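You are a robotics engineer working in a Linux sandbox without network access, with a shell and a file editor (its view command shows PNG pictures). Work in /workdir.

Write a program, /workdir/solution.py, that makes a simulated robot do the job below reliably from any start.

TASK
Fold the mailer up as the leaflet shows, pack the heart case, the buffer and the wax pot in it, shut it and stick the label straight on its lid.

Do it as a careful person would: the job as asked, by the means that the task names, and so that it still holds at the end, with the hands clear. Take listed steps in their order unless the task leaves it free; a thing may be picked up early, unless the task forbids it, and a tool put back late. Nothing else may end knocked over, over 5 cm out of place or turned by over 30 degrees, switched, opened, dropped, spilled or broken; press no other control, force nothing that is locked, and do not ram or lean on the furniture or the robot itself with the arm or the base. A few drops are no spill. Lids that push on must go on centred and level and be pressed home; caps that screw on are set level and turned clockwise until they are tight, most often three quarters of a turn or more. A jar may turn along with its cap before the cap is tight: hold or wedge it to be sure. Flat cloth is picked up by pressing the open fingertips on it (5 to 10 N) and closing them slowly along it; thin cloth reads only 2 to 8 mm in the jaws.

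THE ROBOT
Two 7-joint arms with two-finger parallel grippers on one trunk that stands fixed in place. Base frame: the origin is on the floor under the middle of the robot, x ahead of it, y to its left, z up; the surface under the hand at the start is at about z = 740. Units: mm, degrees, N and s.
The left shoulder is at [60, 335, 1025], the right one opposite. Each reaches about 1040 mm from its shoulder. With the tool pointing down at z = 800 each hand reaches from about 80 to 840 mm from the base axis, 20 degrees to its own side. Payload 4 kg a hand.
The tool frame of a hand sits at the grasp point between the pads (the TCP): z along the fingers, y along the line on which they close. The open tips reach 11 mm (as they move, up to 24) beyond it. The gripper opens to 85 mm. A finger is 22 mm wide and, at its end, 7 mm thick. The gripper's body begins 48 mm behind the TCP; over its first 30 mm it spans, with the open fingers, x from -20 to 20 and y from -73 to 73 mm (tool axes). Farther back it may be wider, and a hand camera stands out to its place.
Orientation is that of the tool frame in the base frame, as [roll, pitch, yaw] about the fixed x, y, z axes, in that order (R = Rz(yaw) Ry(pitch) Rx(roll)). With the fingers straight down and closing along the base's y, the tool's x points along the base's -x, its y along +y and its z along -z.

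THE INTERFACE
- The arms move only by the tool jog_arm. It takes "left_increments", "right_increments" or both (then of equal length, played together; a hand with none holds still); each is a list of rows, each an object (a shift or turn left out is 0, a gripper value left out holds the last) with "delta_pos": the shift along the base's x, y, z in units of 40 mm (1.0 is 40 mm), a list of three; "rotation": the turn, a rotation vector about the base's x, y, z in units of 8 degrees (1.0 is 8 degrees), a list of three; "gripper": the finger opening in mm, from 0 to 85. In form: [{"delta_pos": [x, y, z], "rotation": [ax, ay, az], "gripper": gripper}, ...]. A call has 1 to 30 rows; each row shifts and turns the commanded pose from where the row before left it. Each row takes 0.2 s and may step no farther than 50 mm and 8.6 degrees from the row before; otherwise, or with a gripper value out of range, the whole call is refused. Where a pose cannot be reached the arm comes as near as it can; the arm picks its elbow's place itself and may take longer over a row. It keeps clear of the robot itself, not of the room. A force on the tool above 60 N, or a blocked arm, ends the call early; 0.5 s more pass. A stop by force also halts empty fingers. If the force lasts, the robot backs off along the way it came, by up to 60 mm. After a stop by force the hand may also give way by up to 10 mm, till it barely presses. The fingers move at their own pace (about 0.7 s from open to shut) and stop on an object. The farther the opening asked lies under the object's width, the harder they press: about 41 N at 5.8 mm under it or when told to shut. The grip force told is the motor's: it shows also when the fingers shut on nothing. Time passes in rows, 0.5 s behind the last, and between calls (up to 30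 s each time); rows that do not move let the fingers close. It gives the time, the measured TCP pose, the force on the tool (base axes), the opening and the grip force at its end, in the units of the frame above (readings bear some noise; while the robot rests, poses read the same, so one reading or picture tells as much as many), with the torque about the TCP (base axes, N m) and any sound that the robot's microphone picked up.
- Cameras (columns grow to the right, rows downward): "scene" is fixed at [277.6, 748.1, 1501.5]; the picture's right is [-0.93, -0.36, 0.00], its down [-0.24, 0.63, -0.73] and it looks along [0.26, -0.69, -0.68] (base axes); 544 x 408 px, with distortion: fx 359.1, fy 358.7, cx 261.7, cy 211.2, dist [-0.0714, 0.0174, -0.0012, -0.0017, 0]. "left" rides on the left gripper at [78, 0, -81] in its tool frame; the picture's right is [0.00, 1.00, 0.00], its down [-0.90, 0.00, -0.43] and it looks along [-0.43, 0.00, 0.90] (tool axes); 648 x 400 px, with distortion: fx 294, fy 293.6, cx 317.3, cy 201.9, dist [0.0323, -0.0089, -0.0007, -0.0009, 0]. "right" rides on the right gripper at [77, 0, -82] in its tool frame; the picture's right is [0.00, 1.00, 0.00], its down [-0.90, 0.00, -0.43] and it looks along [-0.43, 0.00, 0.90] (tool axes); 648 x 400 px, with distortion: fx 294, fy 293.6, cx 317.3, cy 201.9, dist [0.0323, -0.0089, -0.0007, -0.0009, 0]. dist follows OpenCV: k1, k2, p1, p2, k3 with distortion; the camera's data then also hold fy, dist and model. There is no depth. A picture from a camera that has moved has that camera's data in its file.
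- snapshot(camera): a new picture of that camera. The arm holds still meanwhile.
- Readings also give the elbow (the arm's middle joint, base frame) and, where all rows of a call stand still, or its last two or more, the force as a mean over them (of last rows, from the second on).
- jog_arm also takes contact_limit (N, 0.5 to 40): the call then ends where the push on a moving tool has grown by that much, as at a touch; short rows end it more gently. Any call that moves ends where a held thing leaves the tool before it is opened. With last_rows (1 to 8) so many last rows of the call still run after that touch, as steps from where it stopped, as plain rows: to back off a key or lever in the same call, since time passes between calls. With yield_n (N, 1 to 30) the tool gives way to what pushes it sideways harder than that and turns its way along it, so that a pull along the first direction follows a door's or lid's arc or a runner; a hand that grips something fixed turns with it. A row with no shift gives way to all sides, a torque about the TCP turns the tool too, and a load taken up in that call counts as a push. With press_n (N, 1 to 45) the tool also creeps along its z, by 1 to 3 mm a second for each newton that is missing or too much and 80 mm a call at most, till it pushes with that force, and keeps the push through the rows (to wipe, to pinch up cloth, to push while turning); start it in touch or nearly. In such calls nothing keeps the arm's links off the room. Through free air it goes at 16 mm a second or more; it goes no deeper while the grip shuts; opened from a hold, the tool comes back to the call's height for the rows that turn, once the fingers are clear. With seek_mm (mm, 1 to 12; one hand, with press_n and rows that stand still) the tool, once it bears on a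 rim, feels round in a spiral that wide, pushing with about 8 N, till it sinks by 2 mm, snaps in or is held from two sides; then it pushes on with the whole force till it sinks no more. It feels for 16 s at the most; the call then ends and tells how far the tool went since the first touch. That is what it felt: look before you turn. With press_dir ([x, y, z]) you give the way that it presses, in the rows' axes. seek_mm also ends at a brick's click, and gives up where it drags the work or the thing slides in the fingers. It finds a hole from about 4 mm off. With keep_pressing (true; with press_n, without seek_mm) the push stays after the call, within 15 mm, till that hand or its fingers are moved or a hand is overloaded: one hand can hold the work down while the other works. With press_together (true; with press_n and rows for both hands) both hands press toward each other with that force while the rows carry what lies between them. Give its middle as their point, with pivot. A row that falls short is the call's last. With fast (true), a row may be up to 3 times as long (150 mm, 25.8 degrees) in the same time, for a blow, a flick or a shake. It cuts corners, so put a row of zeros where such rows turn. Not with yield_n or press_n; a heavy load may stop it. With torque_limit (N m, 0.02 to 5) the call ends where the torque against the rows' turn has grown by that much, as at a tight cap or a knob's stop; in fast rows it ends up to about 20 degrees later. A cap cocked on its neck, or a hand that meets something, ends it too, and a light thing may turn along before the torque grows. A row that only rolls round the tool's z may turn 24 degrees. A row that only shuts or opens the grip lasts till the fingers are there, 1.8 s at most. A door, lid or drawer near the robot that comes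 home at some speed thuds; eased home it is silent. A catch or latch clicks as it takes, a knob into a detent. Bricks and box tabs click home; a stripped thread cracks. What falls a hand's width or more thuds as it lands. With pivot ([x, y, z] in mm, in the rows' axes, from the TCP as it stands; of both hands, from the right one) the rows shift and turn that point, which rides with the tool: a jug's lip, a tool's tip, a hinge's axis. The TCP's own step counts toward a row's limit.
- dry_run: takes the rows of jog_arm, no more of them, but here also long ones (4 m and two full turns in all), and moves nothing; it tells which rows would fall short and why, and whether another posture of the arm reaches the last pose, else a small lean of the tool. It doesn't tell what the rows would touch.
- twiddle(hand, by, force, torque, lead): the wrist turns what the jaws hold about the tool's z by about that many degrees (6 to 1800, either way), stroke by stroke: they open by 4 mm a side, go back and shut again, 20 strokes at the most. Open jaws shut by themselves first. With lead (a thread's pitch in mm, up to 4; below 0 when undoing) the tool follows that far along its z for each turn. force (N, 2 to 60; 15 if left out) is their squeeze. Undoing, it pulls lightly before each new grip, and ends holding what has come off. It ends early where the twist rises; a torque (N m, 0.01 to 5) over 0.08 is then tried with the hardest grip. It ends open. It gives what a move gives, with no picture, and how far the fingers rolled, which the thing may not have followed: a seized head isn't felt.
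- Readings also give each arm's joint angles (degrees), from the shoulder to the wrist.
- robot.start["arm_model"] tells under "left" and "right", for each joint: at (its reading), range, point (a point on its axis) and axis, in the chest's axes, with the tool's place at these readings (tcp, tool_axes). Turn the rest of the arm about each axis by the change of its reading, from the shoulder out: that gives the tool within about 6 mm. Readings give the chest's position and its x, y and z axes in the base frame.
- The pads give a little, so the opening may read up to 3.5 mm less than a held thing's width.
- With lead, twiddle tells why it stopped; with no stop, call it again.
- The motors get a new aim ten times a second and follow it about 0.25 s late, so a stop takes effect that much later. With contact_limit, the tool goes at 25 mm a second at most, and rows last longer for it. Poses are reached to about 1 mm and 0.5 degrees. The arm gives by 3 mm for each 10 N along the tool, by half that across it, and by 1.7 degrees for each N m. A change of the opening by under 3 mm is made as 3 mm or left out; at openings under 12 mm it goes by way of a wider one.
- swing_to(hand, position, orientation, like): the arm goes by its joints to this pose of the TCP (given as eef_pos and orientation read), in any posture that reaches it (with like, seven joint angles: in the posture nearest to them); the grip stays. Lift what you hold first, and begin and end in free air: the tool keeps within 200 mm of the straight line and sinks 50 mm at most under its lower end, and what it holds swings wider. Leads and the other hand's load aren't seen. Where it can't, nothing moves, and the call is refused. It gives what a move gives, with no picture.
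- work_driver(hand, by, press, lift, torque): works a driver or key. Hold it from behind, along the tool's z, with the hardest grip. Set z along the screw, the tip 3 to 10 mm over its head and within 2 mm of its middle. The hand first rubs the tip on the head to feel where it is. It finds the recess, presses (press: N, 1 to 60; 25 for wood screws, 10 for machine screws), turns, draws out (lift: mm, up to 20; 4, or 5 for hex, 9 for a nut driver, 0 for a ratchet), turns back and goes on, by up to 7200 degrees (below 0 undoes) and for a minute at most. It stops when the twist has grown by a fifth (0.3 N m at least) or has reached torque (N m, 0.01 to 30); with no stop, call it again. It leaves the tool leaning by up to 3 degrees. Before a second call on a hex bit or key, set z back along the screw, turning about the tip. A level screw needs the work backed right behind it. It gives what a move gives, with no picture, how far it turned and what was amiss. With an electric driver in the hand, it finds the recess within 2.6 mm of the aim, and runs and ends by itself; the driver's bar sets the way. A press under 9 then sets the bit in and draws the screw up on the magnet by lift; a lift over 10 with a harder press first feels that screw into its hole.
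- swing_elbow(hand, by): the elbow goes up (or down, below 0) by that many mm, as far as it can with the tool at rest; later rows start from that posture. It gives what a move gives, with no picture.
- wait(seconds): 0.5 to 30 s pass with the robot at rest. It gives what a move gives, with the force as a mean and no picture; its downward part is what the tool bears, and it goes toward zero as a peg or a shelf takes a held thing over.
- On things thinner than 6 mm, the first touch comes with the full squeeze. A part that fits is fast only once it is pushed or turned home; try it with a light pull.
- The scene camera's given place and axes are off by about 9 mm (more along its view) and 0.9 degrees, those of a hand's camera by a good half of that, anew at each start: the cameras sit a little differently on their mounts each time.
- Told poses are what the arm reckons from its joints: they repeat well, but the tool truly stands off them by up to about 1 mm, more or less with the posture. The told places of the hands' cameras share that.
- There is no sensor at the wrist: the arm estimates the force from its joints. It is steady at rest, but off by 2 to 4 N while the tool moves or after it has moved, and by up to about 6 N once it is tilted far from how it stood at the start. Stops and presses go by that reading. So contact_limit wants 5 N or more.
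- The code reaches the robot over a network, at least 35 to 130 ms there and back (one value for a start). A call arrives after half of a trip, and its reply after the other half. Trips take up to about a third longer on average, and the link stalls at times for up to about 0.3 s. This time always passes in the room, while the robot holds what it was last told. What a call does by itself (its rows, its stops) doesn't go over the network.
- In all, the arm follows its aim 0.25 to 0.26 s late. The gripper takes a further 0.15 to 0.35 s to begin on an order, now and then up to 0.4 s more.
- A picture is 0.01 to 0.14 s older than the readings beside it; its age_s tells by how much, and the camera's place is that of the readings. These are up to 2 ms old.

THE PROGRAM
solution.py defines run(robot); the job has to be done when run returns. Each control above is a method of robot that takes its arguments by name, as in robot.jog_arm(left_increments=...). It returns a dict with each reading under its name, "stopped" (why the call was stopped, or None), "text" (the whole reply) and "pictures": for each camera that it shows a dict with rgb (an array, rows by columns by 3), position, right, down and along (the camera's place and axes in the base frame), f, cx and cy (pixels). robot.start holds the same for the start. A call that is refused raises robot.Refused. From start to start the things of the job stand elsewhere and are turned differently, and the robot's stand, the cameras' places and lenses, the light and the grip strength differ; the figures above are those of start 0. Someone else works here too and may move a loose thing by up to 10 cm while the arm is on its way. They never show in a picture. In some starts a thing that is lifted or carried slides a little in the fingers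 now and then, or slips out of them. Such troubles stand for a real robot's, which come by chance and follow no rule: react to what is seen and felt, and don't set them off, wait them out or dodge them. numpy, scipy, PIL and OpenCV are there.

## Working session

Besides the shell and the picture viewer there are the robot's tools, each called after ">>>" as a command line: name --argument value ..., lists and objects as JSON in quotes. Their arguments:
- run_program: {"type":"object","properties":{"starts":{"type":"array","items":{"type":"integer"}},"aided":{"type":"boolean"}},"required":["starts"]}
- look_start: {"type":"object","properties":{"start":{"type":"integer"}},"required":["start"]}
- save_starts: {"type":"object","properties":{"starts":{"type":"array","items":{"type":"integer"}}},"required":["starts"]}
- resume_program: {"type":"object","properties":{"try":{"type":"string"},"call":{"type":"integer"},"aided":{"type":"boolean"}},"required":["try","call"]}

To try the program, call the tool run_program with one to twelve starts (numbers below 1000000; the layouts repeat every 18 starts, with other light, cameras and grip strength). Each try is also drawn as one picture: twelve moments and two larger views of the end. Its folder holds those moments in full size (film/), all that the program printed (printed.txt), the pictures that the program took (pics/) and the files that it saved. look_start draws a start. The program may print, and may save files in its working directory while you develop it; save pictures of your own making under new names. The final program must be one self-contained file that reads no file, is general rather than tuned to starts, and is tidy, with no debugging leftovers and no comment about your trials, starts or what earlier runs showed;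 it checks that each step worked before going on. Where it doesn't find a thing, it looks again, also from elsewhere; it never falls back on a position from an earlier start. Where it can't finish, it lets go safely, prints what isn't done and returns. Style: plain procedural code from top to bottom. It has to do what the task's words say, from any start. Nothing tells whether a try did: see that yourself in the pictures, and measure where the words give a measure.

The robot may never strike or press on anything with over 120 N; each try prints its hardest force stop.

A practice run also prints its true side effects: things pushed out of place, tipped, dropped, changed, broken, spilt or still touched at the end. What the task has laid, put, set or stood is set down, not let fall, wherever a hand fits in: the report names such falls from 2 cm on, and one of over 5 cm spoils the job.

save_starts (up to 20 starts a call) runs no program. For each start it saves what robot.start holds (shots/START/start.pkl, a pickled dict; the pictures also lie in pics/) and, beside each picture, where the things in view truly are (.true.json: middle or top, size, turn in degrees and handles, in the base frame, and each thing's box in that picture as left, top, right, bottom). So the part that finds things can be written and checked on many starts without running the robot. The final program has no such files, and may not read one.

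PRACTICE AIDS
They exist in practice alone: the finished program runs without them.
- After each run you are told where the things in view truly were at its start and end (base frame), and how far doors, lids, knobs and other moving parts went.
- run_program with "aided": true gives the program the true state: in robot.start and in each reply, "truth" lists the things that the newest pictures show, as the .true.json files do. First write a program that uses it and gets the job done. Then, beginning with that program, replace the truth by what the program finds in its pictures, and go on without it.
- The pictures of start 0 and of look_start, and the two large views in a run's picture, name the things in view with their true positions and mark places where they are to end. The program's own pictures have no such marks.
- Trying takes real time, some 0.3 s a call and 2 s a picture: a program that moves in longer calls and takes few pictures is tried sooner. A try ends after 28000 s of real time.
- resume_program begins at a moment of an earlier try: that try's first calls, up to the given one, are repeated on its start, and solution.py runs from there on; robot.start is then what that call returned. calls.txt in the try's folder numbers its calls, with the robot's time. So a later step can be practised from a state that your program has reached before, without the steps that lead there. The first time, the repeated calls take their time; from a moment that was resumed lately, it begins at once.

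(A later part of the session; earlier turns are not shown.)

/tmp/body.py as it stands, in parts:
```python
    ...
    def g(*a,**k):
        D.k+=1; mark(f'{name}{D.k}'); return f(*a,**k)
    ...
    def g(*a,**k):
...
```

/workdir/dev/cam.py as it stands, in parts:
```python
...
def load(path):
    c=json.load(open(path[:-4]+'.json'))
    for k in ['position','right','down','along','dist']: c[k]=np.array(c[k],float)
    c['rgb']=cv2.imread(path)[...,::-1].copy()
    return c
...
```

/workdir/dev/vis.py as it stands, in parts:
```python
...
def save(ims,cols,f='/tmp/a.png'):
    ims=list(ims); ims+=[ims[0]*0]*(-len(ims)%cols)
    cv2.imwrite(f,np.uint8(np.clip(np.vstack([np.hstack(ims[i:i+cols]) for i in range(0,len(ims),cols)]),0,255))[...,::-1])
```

```bash
cd /workdir; python dev/sm.py 077
```

```text
077_start19 calls 231 F 13 lay_label#214 gap 21 steady_box#153 {'raise_front_wall': 4, 'double_side_wall': 25, 'draw_aside': 4, 'draw_off_wall': 3, 'go_to_lookout': 4, 'packed': 2}
     #11:nofind buffer; double_side_wall#67:r1 (right): LEFT; #124:nofind buffer
077_start21 calls 256 F 15 lay_label#243 gap 23 crease_front_wall#29 {'raise_front_wall': 8, 'take_front_wall': 5, 'double_side_wall': 25, 'latch_side_wall': 9, 'draw_aside': 2, 'draw_off_wall': 3, 'go_to_lookout': 7, 'packed': 2}
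     #11:nofind heart; double_side_wall#119:click, click | r1 (left): LEFT; tuck_in#216:r1 (left): LEFT
077_start22 calls 223 F 15 lay_label#204 gap 12 lay_label#205 {'raise_front_wall': 4, 'double_side_wall': 25, 'latch_side_wall': 7, 'draw_aside': 2, 'draw_off_wall': 3, 'packed': 2}
     latch_side_wall#60:click, click | r8 (right): LEFT; double_side_wall#85:r1 (left): LEFT; tuck_in#183:r1 (left): LEFT
077_start28 calls 230 F 19 lay_label#213 gap 20 steady_box#151 {'raise_front_wall': 4, 'double_side_wall': 24, 'latch_side_wall': 7, 'draw_aside': 4, 'draw_off_wall': 3, 'packed': 2}
     latch_side_wall#68:click, click | r8 (right): LEFT; tuck_in#190:r1 (left): LEFT
077_start32 calls 244 F 18 lay_label#231 gap 22 steady_box#164 {'raise_front_wall': 4, 'double_side_wall': 24, 'latch_side_wall': 8, 'pick_up': 12, 'carry': 13, 'stow': 7, 'draw_aside': 6, 'draw_off_wall': 3, 'packed': 2}
     carry#131:r9 (left): LEFT; tuck_in#202:r3 (left): LEFT; tuck_in#204:r1 (left): LEFT
077_start36 calls 218 F 14 lay_label#205 gap 19 steady_box#139 {'raise_front_wall': 4, 'double_side_wall': 25, 'latch_side_wall': 8, 'draw_off_wall': 3, 'packed': 2}
     latch_side_wall#54:r8 (right): LEFT; double_side_wall#81:click, click | r1 (left): LEFT; tuck_in#178:r1 (left): LEFT
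```

View /workdir/runs/077_start32/film.png

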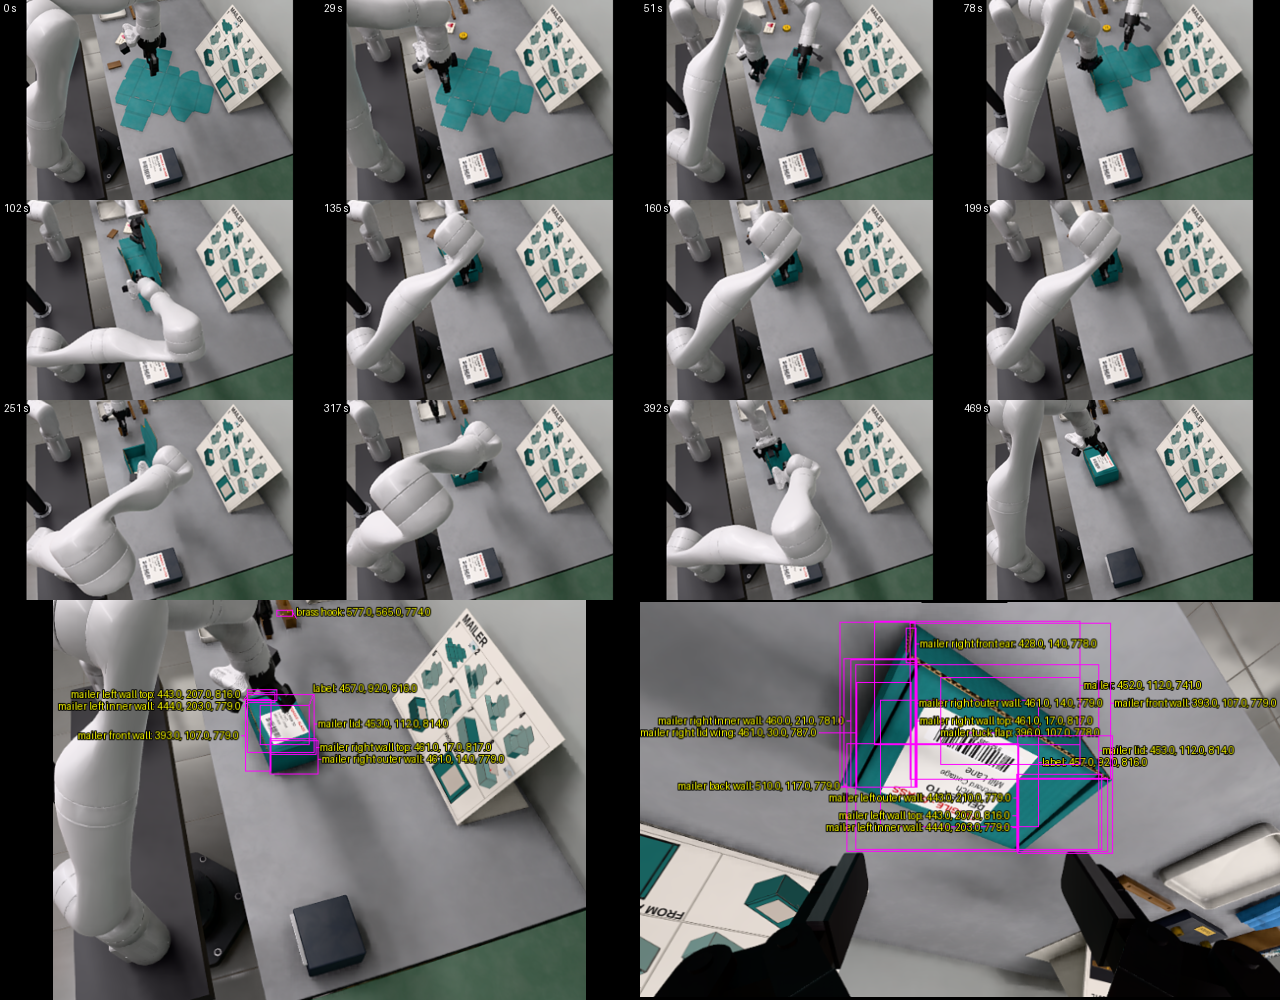

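```bash
cd /workdir; cat dev/lg.sh; grep -n -A2 "level_wall_tops" runs/077_start32/log.txt | cut -c1-330 | head -30; echo; sed -n 1,200p runs/077_start21/log.txt | grep -n -E "^#([0-9]|[1-4][0-9]) |fit|cal|find|choose" | cut -c1-170 | head -75
```

```text
#!/bin/bash
# lg.sh run from to [width]
awk -v a=$2 -v b=$3 '/^#/{n=substr($1,2)+0} n>=a&&n<=b&&!/^   J/' /workdir/runs/$1/log.txt | sed -E "s/ ?(left|right) joints allow[^]]*\] ?\|?//g" | grep -v -x "   !!" | cut -c1-${4:-230}
218:#104 t200 level_wall_tops: R[-12.5,-93.3,39.7] g20.4 F[1,0,-1] |[451,109,741]4/0 rwt=81
219-   J [44,30,24,134,-42,4,12][214,188,1390] [16,53,-45,89,43,57,109][381,-242,1283]
220:#105 t201 level_wall_tops: L[-12.2,96.1,90.1] g19.6 F[-1,1,1] R[-11.9,-92.5,88.2] g20.4 F[1,0,-1] |[451,109,741]4/0 
221-   J [61,24,45,132,-34,17,6][151,179,1407] [15,49,-48,87,39,62,112][365,-254,1304]
222:#106 t202 level_wall_tops: L[-12.2,95.9,88.3] g0.0 F[0,-1,0] R[-12.0,-92.5,86.2] g0.0 F[0,0,0] |[451,109,741]4/0 
223-   J [61,24,44,132,-34,16,6][153,179,1406] [16,49,-48,87,39,62,112][366,-253,1304]
224:#107 t204 level_wall_tops: L[-12.6,95.9,92.8] g0.0 F[0,-1,0] R[-12.1,-93.2,89.8] g0.0 F[-2,0,-1] |[451,109,741]4/0 liw=90 lwt=90
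225-   J [62,24,46,131,-33,17,6][149,180,1408] [15,49,-48,87,39,62,112][364,-255,1306]
226-MARK pack9 107

1:#1 t2 go_to_lookout: L[399.6,250.2,339.9] g85.2 F[0,1,0] R[486.9,-241.6,281.4] g85.2 F[0,0,0] |[551,-88,741]-8/0 
3:#2 t5 go_to_lookout: R[400.1,-250.0,340.5] g85.2 F[1,0,-1] |[551,-88,741]-8/0 
5:#3 pic left survey_blank
6:#4 pic right survey_blank
7:#5 t8 survey_blank: L[60.1,129.4,279.6] g85.2 F[0,-1,0] R[60.6,-130.3,280.3] g85.2 F[-1,0,-3] |[551,-88,741]-8/0 
9:#6 pic left survey_blank
10:#7 pic right survey_blank
11:#8 t11 survey_blank: L[39.1,109.1,230.0] g85.2 F[-1,-1,-1] R[-120.4,-129.7,229.3] g85.2 F[1,0,0] |[551,-88,741]-8/0 
13:#9 pic left survey_blank
14:#10 pic right survey_blank
15:   cal [551.3 -88.5  -8.2] 0.91 (551.0, -88.0, -8.0)
16:#11 t20 go_to_lookout: L[-197.7,313.6,339.9] g85.2 F[-1,-1,0] |[551,-88,741]-8/0 
18:#12 pic left seek
19:   find heart case None ([825.0, 155.0, 748.0], 106.0, 0)
20:#13 t22 go_to_lookout: L[-90.4,410.6,339.5] g85.2 F[-2,0,-1] |[551,-88,741]-8/0 
22:#14 pic left seek
23:   find heart case [823.5 154.7 -72.7] ([825.0, 155.0, 748.0], 106.0, 0)
24:   find wax pot [720.8 195.1  84.8] ([721.0, 196.0, 748.0], -19.0, 0)
25:   find buffer [590.  338.6 173.3] ([592.0, 340.0, 748.0], -6.0, 0)
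26:   find label [ 654.3 -420.1   21. ] ([655.0, -420.0, 815.0], -69.0, 0)
27:   choose_place [506.3 -22.    0. ]
28:#15 t27 look_closely: L[162.5,286.7,125.5] g85.2 F[-1,0,0] |[551,-88,741]-8/0 
30:#16 pic left look_closely
31:   find heart case [823.4 155.1 -73.8] ([825.0, 155.0, 748.0], 106.0, 0)
33:#17 t30 draw_aside: L[234.7,278.8,25.2] g0.0 F[0,0,1] |[551,-88,741]-8/0 
35:#18 t37 draw_aside: L[104.9,516.0,24.6] g0.0 F[0,-1,2] |[551,-88,741]-8/0  h[110,513,8]134/0
37:#19 t38 look_closely: L[51.0,501.9,134.6] g85.2 F[0,0,1] |[551,-88,741]-8/0 
39:#20 pic left look_closely
40:   find heart case [731.6 403.  -54.2] ([733.0, 404.0, 748.0], 126.0, 0)
42:#21 t40 raise_front_wall: L[40.9,150.5,211.4] g0.0 F[1,-1,3] R[-150.5,-9.4,149.8] g85.2 F[2,0,0] |[551,-88,741]-8/0 
44:#22 t43 raise_front_wall: L[45.1,120.5,199.5] g0.0 F[0,0,1] |[551,-88,741]-8/0 
46:#23 pic right refit
47:   fit [551.8 -88.5  -8.1] 0.92 (551.0, -88.0, -8.0)
48:#24 t45 raise_front_wall: L[45.1,41.6,15.9] g0.0 F[0,-1,-1] R[-156.0,-0.4,11.7] g50.4 F[2,0,0] |[551,-88,741]-8/0 
50:#25 pic left refit
51:   fit [551.5 -85.5  -8.3] 0.93 (551.0, -88.0, -8.0)
52:#26 t47 crease_front_wall: L[41.4,41.7,6.3] g0.0 F[3,1,25] R[-152.9,-0.2,0.0] g50.4 F[1,0,-1] |[551,-88,741]-8/0 
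54:#27 t48 crease_front_wall: R[-147.2,0.5,0.3] g50.4 F[-14,0,5] |[551,-88,741]-8/0 
56:#28 t51 crease_front_wall: L[42.6,42.1,6.0] g0.0 F[6,0,25] R[-144.8,-2.9,4.9] g50.4 F[-10,-3,1] |[554,-89,741]-7/0 
58:#29 t54 crease_front_wall: L[44.7,42.6,6.1] g0.0 F[8,0,24] R[-14.9,0.0,27.2] g50.4 F[0,1,1] gap23/190 |[558,-91,741]-5/0 
60:#30 t62 crease_front_wall: gap23/191 |[558,-91,741]-5/0 
62:#31 t64 crease_front_wall: R[-90.7,-0.2,65.6] g54.5 F[1,0,0] |[558,-91,741]-5/0 
64:#32 t67 raise_front_wall: L[44.8,130.3,119.9] g0.0 F[2,-2,0] R[-61.5,-59.5,209.7] g85.2 F[1,1,-2] |[555,-89,741]-5/0 
66:#33 pic right refit
67:   fit [555.1 -89.9  -4.8] 1.00 (555.0, -89.0, -5.0)
68:#34 t69 take_front_wall: R[-62.2,-29.4,43.7] g72.0 F[0,0,-1] |[555,-89,741]-5/0 
70:#35 t71 take_front_wall: R[-59.3,-29.5,42.1] g0.0 F[-1,0,-1] |[555,-89,741]-5/0 
72:#36 t73 take_front_wall: R[-62.4,-59.5,209.8] g85.2 F[-1,1,-1] |[555,-89,741]-5/0 
74:#37 t80 go_to_lookout: L[-183.3,326.1,326.9] g0.0 F[-1,0,-2] |[555,-89,741]-5/0 
76:#38 t82 go_to_lookout: L[-183.3,326.1,340.0] g85.2 F[-1,0,-2] |[555,-89,741]-5/0 
78:#39 t86 go_to_lookout: R[-141.2,-172.5,340.4] g85.2 F[1,0,0] |[555,-89,741]-5/0 
80:#40 pic left survey_blank
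81:#41 pic right survey_blank
82:#42 t90 survey_blank: L[59.8,131.3,279.9] g85.2 F[0,-1,0] R[60.1,-130.2,279.5] g85.2 F[0,0,-3] |[555,-89,741]-5/0 
84:#43 pic left survey_blank
85:#44 pic right survey_blank
86:#45 t93 survey_blank: L[39.1,110.3,230.2] g85.2 F[0,0,0] R[-119.9,-129.8,229.7] g85.2 F[0,0,0] |[555,-89,741]-5/0 
88:#46 pic left survey_blank
89:#47 pic right survey_blank
90:   cal [555.4 -90.1  -4.7] 0.93 (555.0, -89.0, -5.0)
91:   find heart case [731.2 402.3 -55.2] ([733.0, 404.0, 748.0], 126.0, 0)
92:   find wax pot [720.4 194.9  94.8] ([721.0, 196.0, 748.0], -19.0, 0)
93:   find buffer [589.6 338.4 173.2] ([592.0, 340.0, 748.0], -6.0, 0)
94:   find label [ 654.8 -420.5   20.4] ([655.0, -420.0, 815.0], -69.0, 0)
95:   choose_place [510.4  -9.    0. ]
97:#48 t97 raise_front_wall: L[40.0,149.1,210.6] g0.0 F[-1,-1,2] R[-150.4,-9.7,149.8] g85.2 F[0,0,0] |[555,-89,741]-5/0 
99:#49 t100 raise_front_wall: L[44.8,119.9,199.9] g0.0 F[1,-2,1] |[555,-89,741]-5/0 
101:#50 pic right refit
102:   fit [556.2 -89.8  -4.7] 0.92 (555.0, -89.0, -5.0)
105:#52 pic left refit
106:   fit [555.7 -88.9  -4.8] 0.98 (555.0, -89.0, -5.0)
121:#60 pic right refit
122:   fit [558.8 -90.7  -1.9] 1.00 (559.0, -90.0, -2.0)
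146:#72 pic right refit
147:   fit [509.5 -11.3   0.7] 0.78 (511.0, -8.0, 0.0)
```

```bash
cd /workdir; cat dev/tail.py
```

```text
# ================= development aids (not part of the final program)
import pickle, sys, time, base64
np.set_printoptions(suppress=True, linewidth=200)
D = SimpleNamespace(n=0, T={}, moved=[], was={}, seen=[], k=0, log=open('log.txt', 'w'))
def say(*a):
    print(*a, file=D.log, flush=True)
def note(r):
    for t in r.get('truth', []) or []:
        o = D.T.get(t['name'])
        if o and t['name'] in SOLID and (np.linalg.norm(np.subtract(o['centre'], t['centre'])) > 2.5 or abs(o['yaw'] - t['yaw']) > 2): D.moved.append(f"{t['name'][0]}{np.round(local(t['centre'], S.frame)).astype(int).tolist()}{t['yaw'] - S.frame[2]:.0f}/{t['tilt']}".replace(' ', ''))
        D.T[t['name']] = t
    D.seen = [t['name'] for t in r.get('truth', []) or []]
def truth_frame(name='mailer'):
    t = D.T[name]; return (t['centre'][0], t['centre'][1], (t['yaw'] + 270) % 360 - 180)
def line(kind, who, r):
    s = f"#{D.n} t{r['time_s']:.0f} {who}:"
    for h in HANDS:
        g = r[h + '_opening']; R = Rotation.from_euler('xyz', r[h + '_orientation'], degrees=True)
        tip = local(np.array(r[h + '_eef_pos']) + R.apply([0, 0, np.sqrt(57**2 - (g / 2 - 6)**2) - 32.7]), S.frame)
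        new = f" {h[0].upper()}{np.round(tip, 1).tolist()} g{g:.1f} F{np.round(rz(-S.frame[2]).apply(r[h + '_wrist_force'])).astype(int).tolist()}"
        now = np.r_[r[h + '_eef_pos'], g, np.array(r[h + '_wrist_force']) / 3]
        if np.abs(now - D.was.get(h, 0)).max() > 1: s += new; D.was[h] = now
    gp = clearance(MODEL, r); s = s.replace(', ', ',') + (' gap%.0f/%.0f' % gp) * int(min(gp) < 25)
    if 'mailer' in D.T:
        m = D.T['mailer']; short = lambda n: ''.join(w[0] for w in n.split()[1:]) if n != 'mailer lid' else 'lid'
        s += f" |{np.array(m['centre']).astype(int).tolist()}{m['yaw'] + 90:.0f}/{m.get('tilt')} ".replace(', ', ',') + ' '.join(f"{short(n)}={D.T[n]['now']:.0f}" for n in sorted(D.seen) if 'now' in D.T[n] and abs(D.T[n]['now'] - D.was.get(n, 0)) > 1.5)
        D.was.update({n: D.T[n]['now'] for n in D.seen if 'now' in D.T[n] and abs(D.T[n]['now'] - D.was.get(n, 0)) > 1.5})
    say(s, *D.moved); D.moved = []
    say('   J', *[str(np.round(r[h + '_joint angles']).astype(int).tolist()).replace(' ', '') + str(np.round(r[h + '_elbow']).astype(int).tolist()).replace(' ', '') for h in HANDS])
    extra = [l for l in r['text'].split('\n') if l and 'joints allow' not in l and not l.startswith(('left_', 'right_', 'chest', 'time_s', 'stops so'))]
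    if extra: say('   !!', ' | '.join(extra)[:300])
class Spy:
    def __init__(self, robot): self.robot = robot; self.start = robot.start; self.Refused = robot.Refused; note(robot.start)
    def __getattr__(self, name):
        def call(**kw):
            f = sys._getframe(1)
            while f.f_code.co_name in ('move', 'grip', 'pause', 'swing', 'look'): f = f.f_back
            r = getattr(self.robot, name)(**kw); D.n += 1; note(r)
            if name == 'snapshot':
                pic = dict(r['pictures'][kw['camera']]); pic['truth'] = r.get('truth'); pic['hand'] = kw['camera']; pic['who'] = f.f_code.co_name; pic['frame'] = S.frame; pic['mount'] = S.mount
                pic['reading'] = {k: v for k, v in S.reading.items() if k not in ('pictures', 'truth')}
                pickle.dump(pic, open(f'pic{D.n:03d}.pkl', 'wb')); say(f'#{D.n} pic', kw['camera'], f.f_code.co_name)
            elif name != 'dry_run': line(name, f.f_code.co_name, r)
            return r
        return call
def mark(tag):
    d = {k: v for k, v in vars(S).items() if k not in ('robot', 'reading', 'aim')}
    d['aim'] = {h: (p, r.as_quat(), g) for h, (p, r, g) in S.aim.items()}
    pickle.dump((D.n, d), open(f'mark_{tag}.pkl', 'wb')); say('MARK', tag, D.n)
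def restore(robot, blob):
    begin(robot)
    D.n, d = pickle.loads(base64.b64decode(blob)); vars(S).update(d)
    S.aim = {h: (p, Rotation.from_quat(q), g) for h, (p, q, g) in d['aim'].items()}
```

```bash
cd /workdir; for r in 077_start32 077_start21 077_start22 077_start19; do echo == $r; grep -E -A2 "latch_side_wall|level_wall|double_side" runs/$r/log.txt | grep -v "^   J" | grep -E -B2 -A1 "latch_side_wall|level_wall" | sed -E 's/ \|\[[^]]*\][^ ]* / /; s/_side_wall//; s/ ?(left|right) joints allow[^]]*\] ?\|?//g' | grep -v -x -e "--" -e "   !!" | cut -c1-150; done
```

```text
== 077_start32
#70 t132 double: R[-12.4,-93.3,33.6] g9.9 F[-1,-5,1] rfe=90 riw=117 rwt=62
#71 t132 double: R[-12.7,-93.0,33.5] g9.2 F[1,-2,-1] 
#72 t135 latch: R[-9.5,-93.1,6.3] g9.2 F[-1,-5,22] fw=82 riw=109 rwt=71
#73 t136 latch: R[-9.0,-91.2,5.2] g12.7 F[-4,-7,34] riw=100 rwt=79
#74 t138 latch: R[-8.9,-93.0,4.9] g9.2 F[-3,-9,38] riw=97 rwt=83
   !! heard: click, click
#75 t140 latch: R[-9.6,-93.0,6.3] g19.6 F[1,1,2] fw=88
#76 t141 latch: L[59.3,80.3,57.3] g2.8 F[-1,1,8] R[-12.3,-92.7,40.3] g19.6 F[-1,1,0] 
MARK change_sides7 76
#100 t194 double: L[-11.9,96.1,34.9] g9.7 F[1,0,-1] liw=100 lwt=80
   !! heard: click, click
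#101 t196 latch: L[-10.4,95.6,13.1] g9.2 F[-1,2,19] liw=96 lwt=84
#102 t198 latch: L[-10.4,96.1,13.6] g19.6 F[-1,1,2] 
#103 t199 latch: L[-12.2,96.2,39.6] g19.6 F[0,-1,-1] 
#104 t200 level_wall_tops: R[-12.5,-93.3,39.7] g20.4 F[1,0,-1] rwt=81
#105 t201 level_wall_tops: L[-12.2,96.1,90.1] g19.6 F[-1,1,1] R[-11.9,-92.5,88.2] g20.4 F[1,0,-1] 
#106 t202 level_wall_tops: L[-12.2,95.9,88.3] g0.0 F[0,-1,0] R[-12.0,-92.5,86.2] g0.0 F[0,0,0] 
#107 t204 level_wall_tops: L[-12.6,95.9,92.8] g0.0 F[0,-1,0] R[-12.1,-93.2,89.8] g0.0 F[-2,0,-1] liw=90 lwt=90
MARK pack9 107
== 077_start21
#89 t181 double: R[-12.2,-93.8,32.6] g10.8 F[1,-4,0] riw=120 rwt=59
#90 t182 double: R[-12.3,-93.6,32.7] g9.2 F[2,-2,0] 
#91 t184 latch: R[-9.3,-93.5,7.5] g9.2 F[-1,-5,22] riw=116 rwt=64
#92 t186 latch: R[-9.3,-92.0,6.0] g12.0 F[-4,-7,34] riw=106 rwt=73
#93 t187 latch: R[-9.1,-93.5,5.7] g9.2 F[-3,-7,38] riw=102 rwt=78
#94 t189 latch: R[-8.6,-92.1,4.9] g11.6 F[-3,-7,38] riw=93 rwt=86
   !! heard: click, click
#95 t191 latch: R[-8.0,-92.7,5.8] g20.0 F[2,-2,-1] fw=88
#96 t192 latch: R[-12.4,-93.3,39.7] g20.0 F[1,0,-1] 
MARK change_sides6 96
#120 t246 double: 
#121 t247 double: L[-11.4,95.0,35.2] g9.6 F[0,3,-1] 
#122 t249 latch: L[-8.5,94.1,14.5] g9.2 F[-2,4,14] R[-12.3,-95.6,40.2] g9.6 F[0,-3,-1] lwt=81
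#123 t251 latch: L[-8.5,95.0,14.3] g19.6 F[-2,0,-1] R[-12.1,-94.3,40.0] g9.6 F[1,0,-2] lbe=90 liw=98
#124 t252 latch: L[-11.2,94.7,40.6] g19.6 F[-1,0,-1] 
#125 t254 level_wall_tops: R[-12.0,-94.5,40.1] g20.4 F[1,0,-2] rwt=85
#126 t255 level_wall_tops: L[-12.2,94.0,91.4] g19.6 F[0,-1,-2] R[-12.2,-94.6,88.8] g20.4 F[0,0,-2] 
#127 t256 level_wall_tops: L[-11.8,93.6,89.3] g0.0 F[-1,-2,-1] R[-12.2,-94.1,86.4] g0.0 F[0,0,-1] 
#128 t258 level_wall_tops: L[-12.1,93.5,93.6] g0.0 F[-2,0,0] R[-12.2,-94.4,90.4] g0.0 F[1,0,-2] 
MARK pack8 128
== 077_start22
#58 t104 double: R[-11.7,-93.2,32.8] g10.5 F[0,-2,-1] riw=104 rwt=76
#59 t105 double: 
#60 t108 latch: L[59.7,82.2,56.8] g2.8 F[-2,0,-2] R[-10.8,-91.9,5.2] g9.5 F[1,-2,4] fw=88 riw=86 rwt=95
   !! heard: click, click | stopped in row 8 (right hand): the held thing left the tool; the commanded pose is now the measured one
#61 t109 latch: L[59.9,82.1,56.5] g2.8 F[-1,5,7] R[-10.7,-92.0,5.2] g9.5 F[-2,-2,23] 
#62 t111 latch: L[59.7,80.8,56.5] g2.8 F[-1,3,8] R[-11.8,-92.2,6.0] g20.5 F[1,0,0] 
#63 t112 latch: R[-11.1,-94.0,39.8] g20.5 F[0,-1,0] 
MARK change_sides5 63
#87 t163 double: L[-11.2,94.8,35.3] g10.5 F[0,2,0] lwt=70
#88 t164 double: L[-11.5,95.1,35.5] g9.2 F[-2,2,0] liw=106 lwt=74
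#89 t166 latch: L[-8.7,94.7,17.1] g9.5 F[-3,4,24] liw=100 lwt=80
   !! heard: click, click
#90 t168 latch: L[-8.8,94.7,17.1] g20.5 F[0,-1,-2] R[-11.9,-94.0,39.9] g9.5 F[0,0,0] 
#91 t169 latch: L[-12.1,94.4,40.1] g20.5 F[-1,-1,-2] 
#92 t170 level_wall_tops: R[-11.9,-94.2,40.1] g20.5 F[0,-1,0] rwt=92
#93 t171 level_wall_tops: L[-11.8,94.3,91.7] g20.5 F[1,-1,-1] R[-11.8,-93.8,89.2] g20.5 F[1,-2,-1] 
#94 t173 level_wall_tops: L[-12.0,93.8,89.0] g0.0 F[1,-1,0] R[-11.4,-93.9,86.2] g0.0 F[1,0,1] 
#95 t175 level_wall_tops: L[-11.5,94.0,92.9] g0.0 F[0,-1,-2] R[-12.0,-94.0,90.3] g0.0 F[1,0,-1] liw=96 lwt=83
MARK pack7 95
== 077_start19
#69 t138 double: R[-12.4,-94.2,33.2] g10.3 F[0,-2,0] riw=111 rwt=69
#70 t140 double: R[-12.3,-94.4,33.7] g9.2 F[-1,-3,-3] 
#71 t143 latch: R[-7.8,-94.2,12.0] g9.2 F[-2,-8,26] fw=87 riw=100 rwt=80
   !! heard: click, click
#72 t144 latch: R[-9.3,-91.6,5.2] g19.6 F[-1,-3,14] riw=91 rwt=88
#73 t146 latch: R[-12.4,-92.9,40.7] g19.6 F[1,0,1] 
MARK change_sides6 73
#96 t197 double: L[-11.2,93.7,35.5] g12.3 F[0,5,0] R[-11.9,-95.6,40.5] g9.7 F[0,-6,6] liw=109
#97 t197 double: L[-10.5,94.1,35.6] g9.2 F[1,4,1] liw=110
#98 t200 latch: L[-10.2,94.1,12.4] g9.2 F[-3,6,14] liw=89 lwt=91
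   !! heard: click, click
#99 t201 latch: L[-10.6,92.3,12.1] g19.6 F[-2,4,12] 
#100 t202 latch: L[-11.1,92.4,39.9] g19.6 F[0,1,-3] R[-11.8,-93.2,40.5] g9.7 F[0,-2,3] 
#101 t204 level_wall_tops: R[-12.4,-93.2,40.1] g20.5 F[0,0,0] 
#102 t204 level_wall_tops: L[-10.9,91.6,91.8] g19.6 F[0,0,-2] R[-11.6,-92.9,88.3] g20.5 F[0,0,-2] 
#103 t206 level_wall_tops: L[-10.8,91.4,89.0] g0.0 F[0,1,-1] R[-12.5,-92.6,85.9] g0.0 F[0,0,0] 
#104 t208 level_wall_tops: L[-10.8,91.3,93.6] g0.0 F[0,1,-2] R[-11.5,-93.2,90.2] g0.0 F[1,0,-2] 
MARK pack8 104
```

```bash
cd /workdir; dev/lg.sh 077_start21 219 256 190 | sed -E 's/ g([0-9]+)\.[0-9]/ g\1/g'; echo; dev/lg.sh 077_start32 213 244 190 | grep -E "fit|find|l\[|choose"
```

```text
#219 t424 tuck_in: R[-14.4,-142.4,104.9] g14 F[0,-1,-4] |[511,-8,741]1/0 
#220 t427 tuck_in: L[-50.7,-0.7,82.9] g49 F[-1,2,1] |[508,-8,741]0/0 lid=85 tf=94 h[4,-35,11]5/0 w[26,31,11]-31/0
#221 t428 press_lid_home: L[-48.3,-1.1,73.2] g50 F[1,0,9] |[508,-8,741]0/0 lid=91 tf=88
#222 t432 press_lid_home: |[508,-8,741]0/0 
#223 t433 press_lid_home: L[-48.6,-0.7,97.4] g49 F[0,0,0] |[508,-8,741]0/0 
#224 t435 lid_is_shut: L[19.2,149.4,199.4] g85 F[0,1,2] |[508,-8,741]0/0 
#225 t437 lid_is_shut: R[-9.2,-119.1,188.9] g85 F[0,0,-1] |[508,-8,741]0/0 
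#226 pic right refit
   fit [507.   -9.    0.6] 0.98 (508.0, -8.0, 0.0)
#227 pic right lid_is_shut
MARK stick_label15 227
#228 t440 look_closely: R[101.0,-404.6,196.3] g85 F[0,-1,0] |[508,-8,741]0/0 
#229 pic right look_closely
   find label [ 654.8 -419.9   20.9] ([655.0, -420.0, 815.0], -69.0, 0)
   choose_swivel 0
#230 t443 peel_label: R[69.8,-402.4,87.5] g32 F[0,-3,-3] |[508,-8,741]0/0 
#231 t445 peel_label: R[107.3,-389.2,79.3] g32 F[0,-3,-3] |[508,-8,741]0/0 
#232 t446 peel_label: R[105.7,-389.5,81.8] g0 F[-6,-4,2] |[508,-8,741]0/0  l[145,-412,82]-70/0
#233 t448 peel_label: R[112.7,-387.1,87.8] g0 F[-3,0,3] |[508,-8,741]0/0  l[150,-413,89]-70/0
#234 t452 peel_label: R[139.9,-377.9,210.0] g0 F[0,-1,-2] |[508,-8,741]0/0  l[163,-406,177]-74/67
#235 pic left refit
   fit [507.9  -8.1   0.6] 0.67 (508.0, -8.0, 0.0)
   fit [508.3  -8.    0.5] 0.87 (508.0, -8.0, 0.0)
MARK lay_label16 235
#236 t456 lay_label: L[9.7,70.2,90.6] g0 F[0,-1,1] R[15.4,14.6,159.7] g0 F[0,-2,0] |[508,-8,741]0/0  l[31,-19,127]-95/64
#237 t457 lay_label: L[9.9,73.2,79.1] g0 F[1,-3,14] |[508,-8,741]0/0 
#238 t461 lay_label: R[-22.0,15.0,90.0] g0 F[-1,-4,6] |[508,-8,741]0/0  l[7,-19,86]-90/2
#239 t464 lay_label: L[33.4,9.5,80.8] g0 F[-1,-1,14] |[508,-8,741]0/0 
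#240 t465 lay_label: R[-25.1,13.8,88.9] g12 F[1,-2,-1] |[508,-8,741]0/0  l[8,-19,83]-90/2
#241 t467 lay_label: R[-36.1,14.7,101.5] g12 F[0,-2,-1] |[508,-8,741]0/0  l[7,-19,76]-90/2
#242 t469 lay_label: R[-60.5,14.1,127.9] g12 F[1,-2,-1] |[508,-8,741]0/0 
#243 t471 lay_label: L[9.0,72.8,79.3] g0 F[-2,-3,15] |[508,-8,741]0/0 
#244 t475 smooth_label: R[2.4,-19.7,88.6] g0 F[0,0,0] |[508,-8,741]0/0 
#245 t477 smooth_label: R[2.3,-19.5,85.9] g0 F[0,0,-3] |[508,-8,741]0/0 
#246 t479 smooth_label: R[2.8,13.3,85.8] g0 F[-1,-2,-2] |[508,-8,741]0/0 
#247 t482 smooth_label: R[32.5,12.8,86.0] g0 F[1,-1,-2] |[508,-8,741]0/0 
#248 t484 smooth_label: R[32.6,-20.2,86.0] g0 F[0,-1,-1] |[508,-8,741]0/0 
#249 t487 smooth_label: R[32.3,-51.4,86.1] g0 F[-1,-1,-1] |[508,-7,741]0/0 
#250 t490 smooth_label: R[2.7,-51.7,86.6] g0 F[1,-1,0] |[508,-7,741]0/0 
#251 t493 smooth_label: R[-28.2,14.5,85.9] g0 F[1,0,-2] |[508,-7,741]0/0 
#252 t496 smooth_label: R[-28.0,-18.4,86.6] g0 F[0,-1,-1] |[508,-7,741]0/0 
#253 t498 smooth_label: R[-27.9,-51.7,86.1] g0 F[0,-2,-1] |[508,-7,741]0/0 
#254 t500 smooth_label: L[9.8,75.5,102.2] g0 F[0,-2,1] R[-0.1,-20.1,128.7] g0 F[-1,0,-1] |[509,-7,741]1/0 
#255 t501 smooth_label: L[20.0,149.7,198.8] g85 F[0,-2,0] |[509,-7,741]1/0 riw=95
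#256 t503 look_closely: R[-27.8,-38.0,200.1] g85 F[1,-1,-1] |[509,-7,741]1/0 

#214 pic right refit
   fit [451.8 111.8   4.8] 0.98 (453.0, 111.0, 5.0)
   find label [ 368.6 -425.3   -0.4] ([370.0, -426.0, 815.0], -90.0, 0)
   choose_swivel 55
#220 t415 peel_label: R[-158.2,-484.3,86.2] g0.4 F[1,-1,6] |[453,111,741]5/0  l[-127,-529,82]-95/0
#221 t417 peel_label: R[-146.4,-485.0,97.2] g0.4 F[2,1,6] |[453,111,741]5/0  l[-127,-529,89]-95/0
#222 t421 peel_label: R[-120.7,-488.6,218.0] g0.4 F[-1,2,0] |[453,111,741]5/0  l[-109,-530,179]-98/66
#223 pic left refit
   fit [450.5 111.6   5.2] 0.65 (453.0, 111.0, 5.0)
   fit [450.5 111.6   5.2] 0.66 (453.0, 111.0, 5.0)
#224 t425 lay_label: L[10.7,70.8,91.8] g0.0 F[-1,-2,0] R[10.3,19.8,166.6] g0.4 F[-1,0,1] |[453,111,741]5/0  l[26,-21,128]-93/63
#226 t430 lay_label: R[-27.8,20.2,94.2] g0.4 F[0,-1,5] |[453,111,741]5/0  l[5,-21,87]-88/2
#230 t437 lay_label: R[-50.0,-26.4,116.3] g12.0 F[-1,1,1] |[452,111,741]5/0  l[3,-22,76]-87/2
```

```bash
cd /workdir; for r in runs/07[467]_*; do echo -n "$(basename $r) "; grep -E "choose_swivel" $r/log.txt | tr -d '\n'; echo; grep -E "^#.*(lay_label|peel_label)" $r/log.txt | grep " l\[" | python -c "
import sys,re,numpy as np
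o=[]
for l in sys.stdin:
    m=re.search(r'R\[([^]]*)\] g([\d.]+)',l); n=re.search(r' l\[([^]]*)\](\S+)',l)
    if m and float(m[2])<1:
        d=np.array(eval(n[1]))-np.array(eval(m[1])); o.append(f'{np.linalg.norm(d):.1f}/g{m[2]}')
    last=n[0]
print('    ',*o,last)
"; done
```

```text
074_start24    choose_swivel 0
     44.9/g0.4 48.5/g0.4 45.5/g0.4 46.6/g0.4 43.9/g0.4  l[2,-23,76]-89/2
074_start25    choose_swivel 0
     44.9/g0.4 42.9/g0.4 45.2/g0.4 45.3/g0.4 44.4/g0.4  l[2,-23,77]-89/0
074_start27    choose_swivel -10
     42.9/g0.5 41.4/g0.5 45.0/g0.5 45.3/g0.5 42.2/g0.5  l[4,-20,76]-89/2
074_start29    choose_swivel 0
     44.2/g0.3 44.2/g0.3 44.5/g0.3 45.0/g0.3 44.5/g0.3  l[3,-22,76]-90/2
076_start31    choose_swivel 15
     46.7/g0.3 48.1/g0.3 47.7/g0.3 431.7/g0.3 45.3/g0.3  l[1,-21,76]-89/2
076_start32 
076_start33    choose_swivel 0
     43.9/g0.4 41.3/g0.4 43.9/g0.4 44.5/g0.4 42.5/g0.4  l[2,-21,76]-89/2
076_start34    choose_swivel 0
     44.0/g0.3 42.6/g0.3 44.5/g0.3 44.1/g0.3 42.8/g0.3  l[2,-21,76]-90/2
076_start35    choose_swivel 0
     42.4/g0.4 43.0/g0.4 43.1/g0.4 42.7/g0.4 41.8/g0.4  l[1,-20,78]-89/5
076_start38    choose_swivel -15
     44.7/g0.4 41.9/g0.4 45.4/g0.4 46.1/g0.4 42.2/g0.4  l[1,-19,76]-89/2
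077_start19    choose_swivel 5
     46.0/g0.4 48.0/g0.4 45.7/g0.4 47.4/g0.4 44.7/g0.4  l[2,-22,77]-89/2
077_start21    choose_swivel 0
     45.3/g0.4 45.4/g0.4 49.1/g0.4 49.4/g0.4 44.9/g0.4  l[7,-19,76]-90/2
077_start22    choose_swivel -15
     43.0/g0.5 40.3/g0.5 45.6/g0.5 45.4/g0.5 42.5/g0.5  l[2,-19,76]-88/2
077_start28    choose_swivel 0
     43.4/g0.4 43.0/g0.4 44.1/g0.4 43.3/g0.4 42.6/g0.4  l[0,-22,77]-88/2
077_start32    choose_swivel 55
     54.7/g0.4 48.8/g0.4 58.1/g0.4 58.3/g0.4 53.2/g0.4  l[3,-22,76]-87/2
077_start36    choose_swivel 0
     46.0/g0.3 46.6/g0.3 46.5/g0.3 46.8/g0.3 45.0/g0.3  l[2,-22,76]-90/2Traceback (most recent call last):
  File "<string>", line 9, in <module>
    print('    ',*o,last)
                    ^^^^
NameError: name 'last' is not defined. Did you mean: 'list'?
```

View /workdir/start0/pics/000_scene.png

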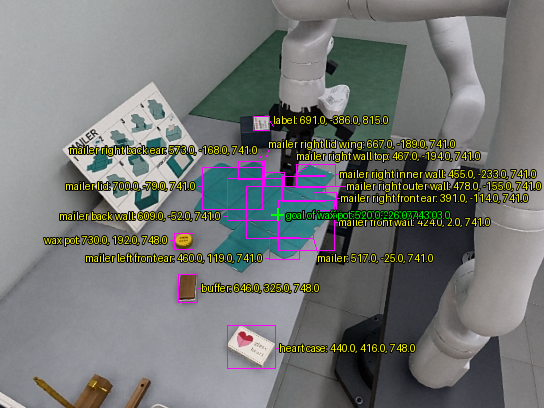

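```bash
cd /workdir; cat dev/vis.py; ls runs/077_start21/ | tr '\n' ' '; python - <<'E'
import json,glob
for f in sorted(glob.glob('/workdir/shots/0/pics/*.true.json'))[:3]:
    d=json.load(open(f))
    L=d if isinstance(d,list) else d.get('things',d)
    for t in L:
        if 'mailer ' not in t['name'] or 'inside' in t['name'] or t['name'] in('mailer lid',): print(f[-20:],t)
E
```

```text
import glob,pickle,sys
for f in sorted(glob.glob('/workdir/src/*.py')): exec(open(f).read())
np.set_printoptions(suppress=True,linewidth=200,precision=2)
S.mount={h:np.zeros(6) for h in HANDS}
def pics(d): return [prepared(pickle.load(open(f,'rb'))) for f in sorted(glob.glob(f'/workdir/runs/{d}/pic*.pkl'))]
def tf(p,name='mailer'):
    for t in p['truth']:
        if t['name']==name: return (t['centre'][0],t['centre'][1],(t['yaw']+270)%360-180)
def draw(p,solids,others,frame,k=2):
    im=cv2.resize(np.uint8(p['rgb']),None,fx=k,fy=k,interpolation=cv2.INTER_CUBIC)
    pts,n=outline(p,solids,list(others),frame)
    for x,y in (project(p,placed(pts,frame))+.5)*k-.5: cv2.circle(im,(int(x*16),int(y*16)),14,(255,0,0),-1,cv2.LINE_AA,4)
    return im[::-1,::-1]
def save(ims,cols,f='/tmp/a.png'):
    ims=list(ims); ims+=[ims[0]*0]*(-len(ims)%cols)
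    cv2.imwrite(f,np.uint8(np.clip(np.vstack([np.hstack(ims[i:i+cols]) for i in range(0,len(ims),cols)]),0,255))[...,::-1])
calls.txt film film.png log.txt mark_change_sides6.pkl mark_crease_tuck_flap13.pkl mark_draw_aside1.pkl mark_fold_side_wall5.pkl mark_fold_side_wall7.pkl mark_fold_walls4.pkl mark_lay_label16.pkl mark_pack8.pkl mark_pick_up10.pkl mark_pick_up11.pkl mark_pick_up9.pkl mark_raise_front_wall2.pkl mark_raise_front_wall3.pkl mark_shut_lid12.pkl mark_stick_label15.pkl mark_tuck_in14.pkl pic003.pkl pic004.pkl pic006.pkl pic007.pkl pic009.pkl pic010.pkl pic012.pkl pic014.pkl pic016.pkl pic020.pkl pic023.pkl pic025.pkl pic033.pkl pic040.pkl pic041.pkl pic043.pkl pic044.pkl pic046.pkl pic047.pkl pic050.pkl pic052.pkl pic060.pkl pic072.pkl pic133.pkl pic135.pkl pic140.pkl pic147.pkl pic149.pkl pic154.pkl pic161.pkl pic163.pkl pic168.pkl pic174.pkl pic175.pkl pic178.pkl pic184.pkl pic185.pkl pic204.pkl pic226.pkl pic227.pkl pic229.pkl pic235.pkl pic257.pkl pics printed.txt solution.py s/000_left.true.json {'name': 'mailer', 'centre': [517.0, -25.0, 741.0], 'size': [196.0, 118.0, 3.0], 'yaw': -106.0, 'tilt': 0, 'foot_top_z': [740.0, 743.0], 'box': [105, 125, 246, 231]}
s/000_left.true.json {'name': 'heart case', 'centre': [440.0, 416.0, 748.0], 'size': [90.0, 56.0, 16.0], 'yaw': 170.0, 'tilt': 0, 'foot_top_z': [740.0, 756.0], 'box': [445, 96, 515, 170]}
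s/000_left.true.json {'name': 'mailer inside', 'top': [520.0, -26.0, 743.0], 'size': [152.0, 91.0], 'yaw': -106.0}
s/000_left.true.json {'name': 'buffer', 'centre': [646.0, 325.0, 748.0], 'size': [70.0, 40.0, 16.0], 'yaw': 115.0, 'tilt': 0, 'foot_top_z': [740.0, 756.0], 'box': [371, 238, 419, 274]}
s/000_left.true.json {'name': 'wax pot', 'centre': [730.0, 192.0, 748.0], 'size': [50.0, 50.0, 17.0], 'yaw': 25.0, 'tilt': 0, 'foot_top_z': [740.0, 757.0], 'box': [302, 281, 330, 308]}
s/000_left.true.json {'name': 'label', 'centre': [691.0, -386.0, 815.0], 'size': [100.0, 91.0, 0.0], 'yaw': -65.0, 'tilt': 0, 'foot_top_z': [814.0, 816.0]}
s/000_left.true.json {'name': 'mailer lid', 'centre': [700.0, -79.0, 741.0], 'moves': 'turns', 'axis': [-0.28, -0.96, 0.0], 'pivot': [645.0, -63.0, 741.0], 'now': -0.0, 'shut_open': [90.0, 0.0], 'box': [111, 241, 219, 313]}
/000_right.true.json {'name': 'mailer', 'centre': [517.0, -25.0, 741.0], 'size': [196.0, 118.0, 3.0], 'yaw': -106.0, 'tilt': 0, 'foot_top_z': [740.0, 743.0], 'box': [342, 53, 526, 190]}
/000_right.true.json {'name': 'heart case', 'centre': [440.0, 416.0, 748.0], 'size': [90.0, 56.0, 16.0], 'yaw': 170.0, 'tilt': 0, 'foot_top_z': [740.0, 756.0]}
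/000_right.true.json {'name': 'mailer inside', 'top': [520.0, -26.0, 743.0], 'size': [152.0, 91.0], 'yaw': -106.0}
/000_right.true.json {'name': 'buffer', 'centre': [646.0, 325.0, 748.0], 'size': [70.0, 40.0, 16.0], 'yaw': 115.0, 'tilt': 0, 'foot_top_z': [740.0, 756.0], 'box': [629, 210, 649, 242]}
/000_right.true.json {'name': 'wax pot', 'centre': [730.0, 192.0, 748.0], 'size': [50.0, 50.0, 17.0], 'yaw': 25.0, 'tilt': 0, 'foot_top_z': [740.0, 757.0], 'box': [526, 251, 567, 283]}
/000_right.true.json {'name': 'label', 'centre': [691.0, -386.0, 815.0], 'size': [100.0, 91.0, 0.0], 'yaw': -65.0, 'tilt': 0, 'foot_top_z': [814.0, 816.0], 'box': [98, 231, 184, 303]}
/000_right.true.json {'name': 'mailer lid', 'centre': [700.0, -79.0, 741.0], 'moves': 'turns', 'axis': [-0.28, -0.96, 0.0], 'pivot': [645.0, -63.0, 741.0], 'now': -0.0, 'shut_open': [90.0, 0.0], 'box': [310, 201, 443, 287]}
/000_scene.true.json {'name': 'mailer', 'centre': [517.0, -25.0, 741.0], 'size': [196.0, 118.0, 3.0], 'yaw': -106.0, 'tilt': 0, 'foot_top_z': [740.0, 743.0], 'box': [246, 186, 313, 238]}
/000_scene.true.json {'name': 'heart case', 'centre': [440.0, 416.0, 748.0], 'size': [90.0, 56.0, 16.0], 'yaw': 170.0, 'tilt': 0, 'foot_top_z': [740.0, 756.0], 'box': [227, 325, 275, 368]}
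/000_scene.true.json {'name': 'mailer inside', 'top': [520.0, -26.0, 743.0], 'size': [152.0, 91.0], 'yaw': -106.0}
/000_scene.true.json {'name': 'buffer', 'centre': [646.0, 325.0, 748.0], 'size': [70.0, 40.0, 16.0], 'yaw': 115.0, 'tilt': 0, 'foot_top_z': [740.0, 756.0], 'box': [178, 274, 197, 302]}
/000_scene.true.json {'name': 'wax pot', 'centre': [730.0, 192.0, 748.0], 'size': [50.0, 50.0, 17.0], 'yaw': 25.0, 'tilt': 0, 'foot_top_z': [740.0, 757.0], 'box': [174, 233, 193, 249]}
/000_scene.true.json {'name': 'label', 'centre': [691.0, -386.0, 815.0], 'size': [100.0, 91.0, 0.0], 'yaw': -65.0, 'tilt': 0, 'foot_top_z': [814.0, 816.0], 'box': [253, 116, 269, 130]}
/000_scene.true.json {'name': 'mailer lid', 'centre': [700.0, -79.0, 741.0], 'moves': 'turns', 'axis': [-0.28, -0.96, 0.0], 'pivot': [645.0, -63.0, 741.0], 'now': -0.0, 'shut_open': [90.0, 0.0], 'box': [202, 167, 262, 209]}
```

```bash
cd /workdir; cat > /tmp/v.py <<'E'
exec(open('/workdir/dev/vis.py').read())
L=[pickle.load(open(f'/workdir/runs/077_start21/pic{n}.pkl','rb')) for n in ('226','235','257','229')]
save([np.array(p['rgb'])[::-1,::-1] for p in L],2)
E
python /tmp/v.py
```

```text
(no output)
```

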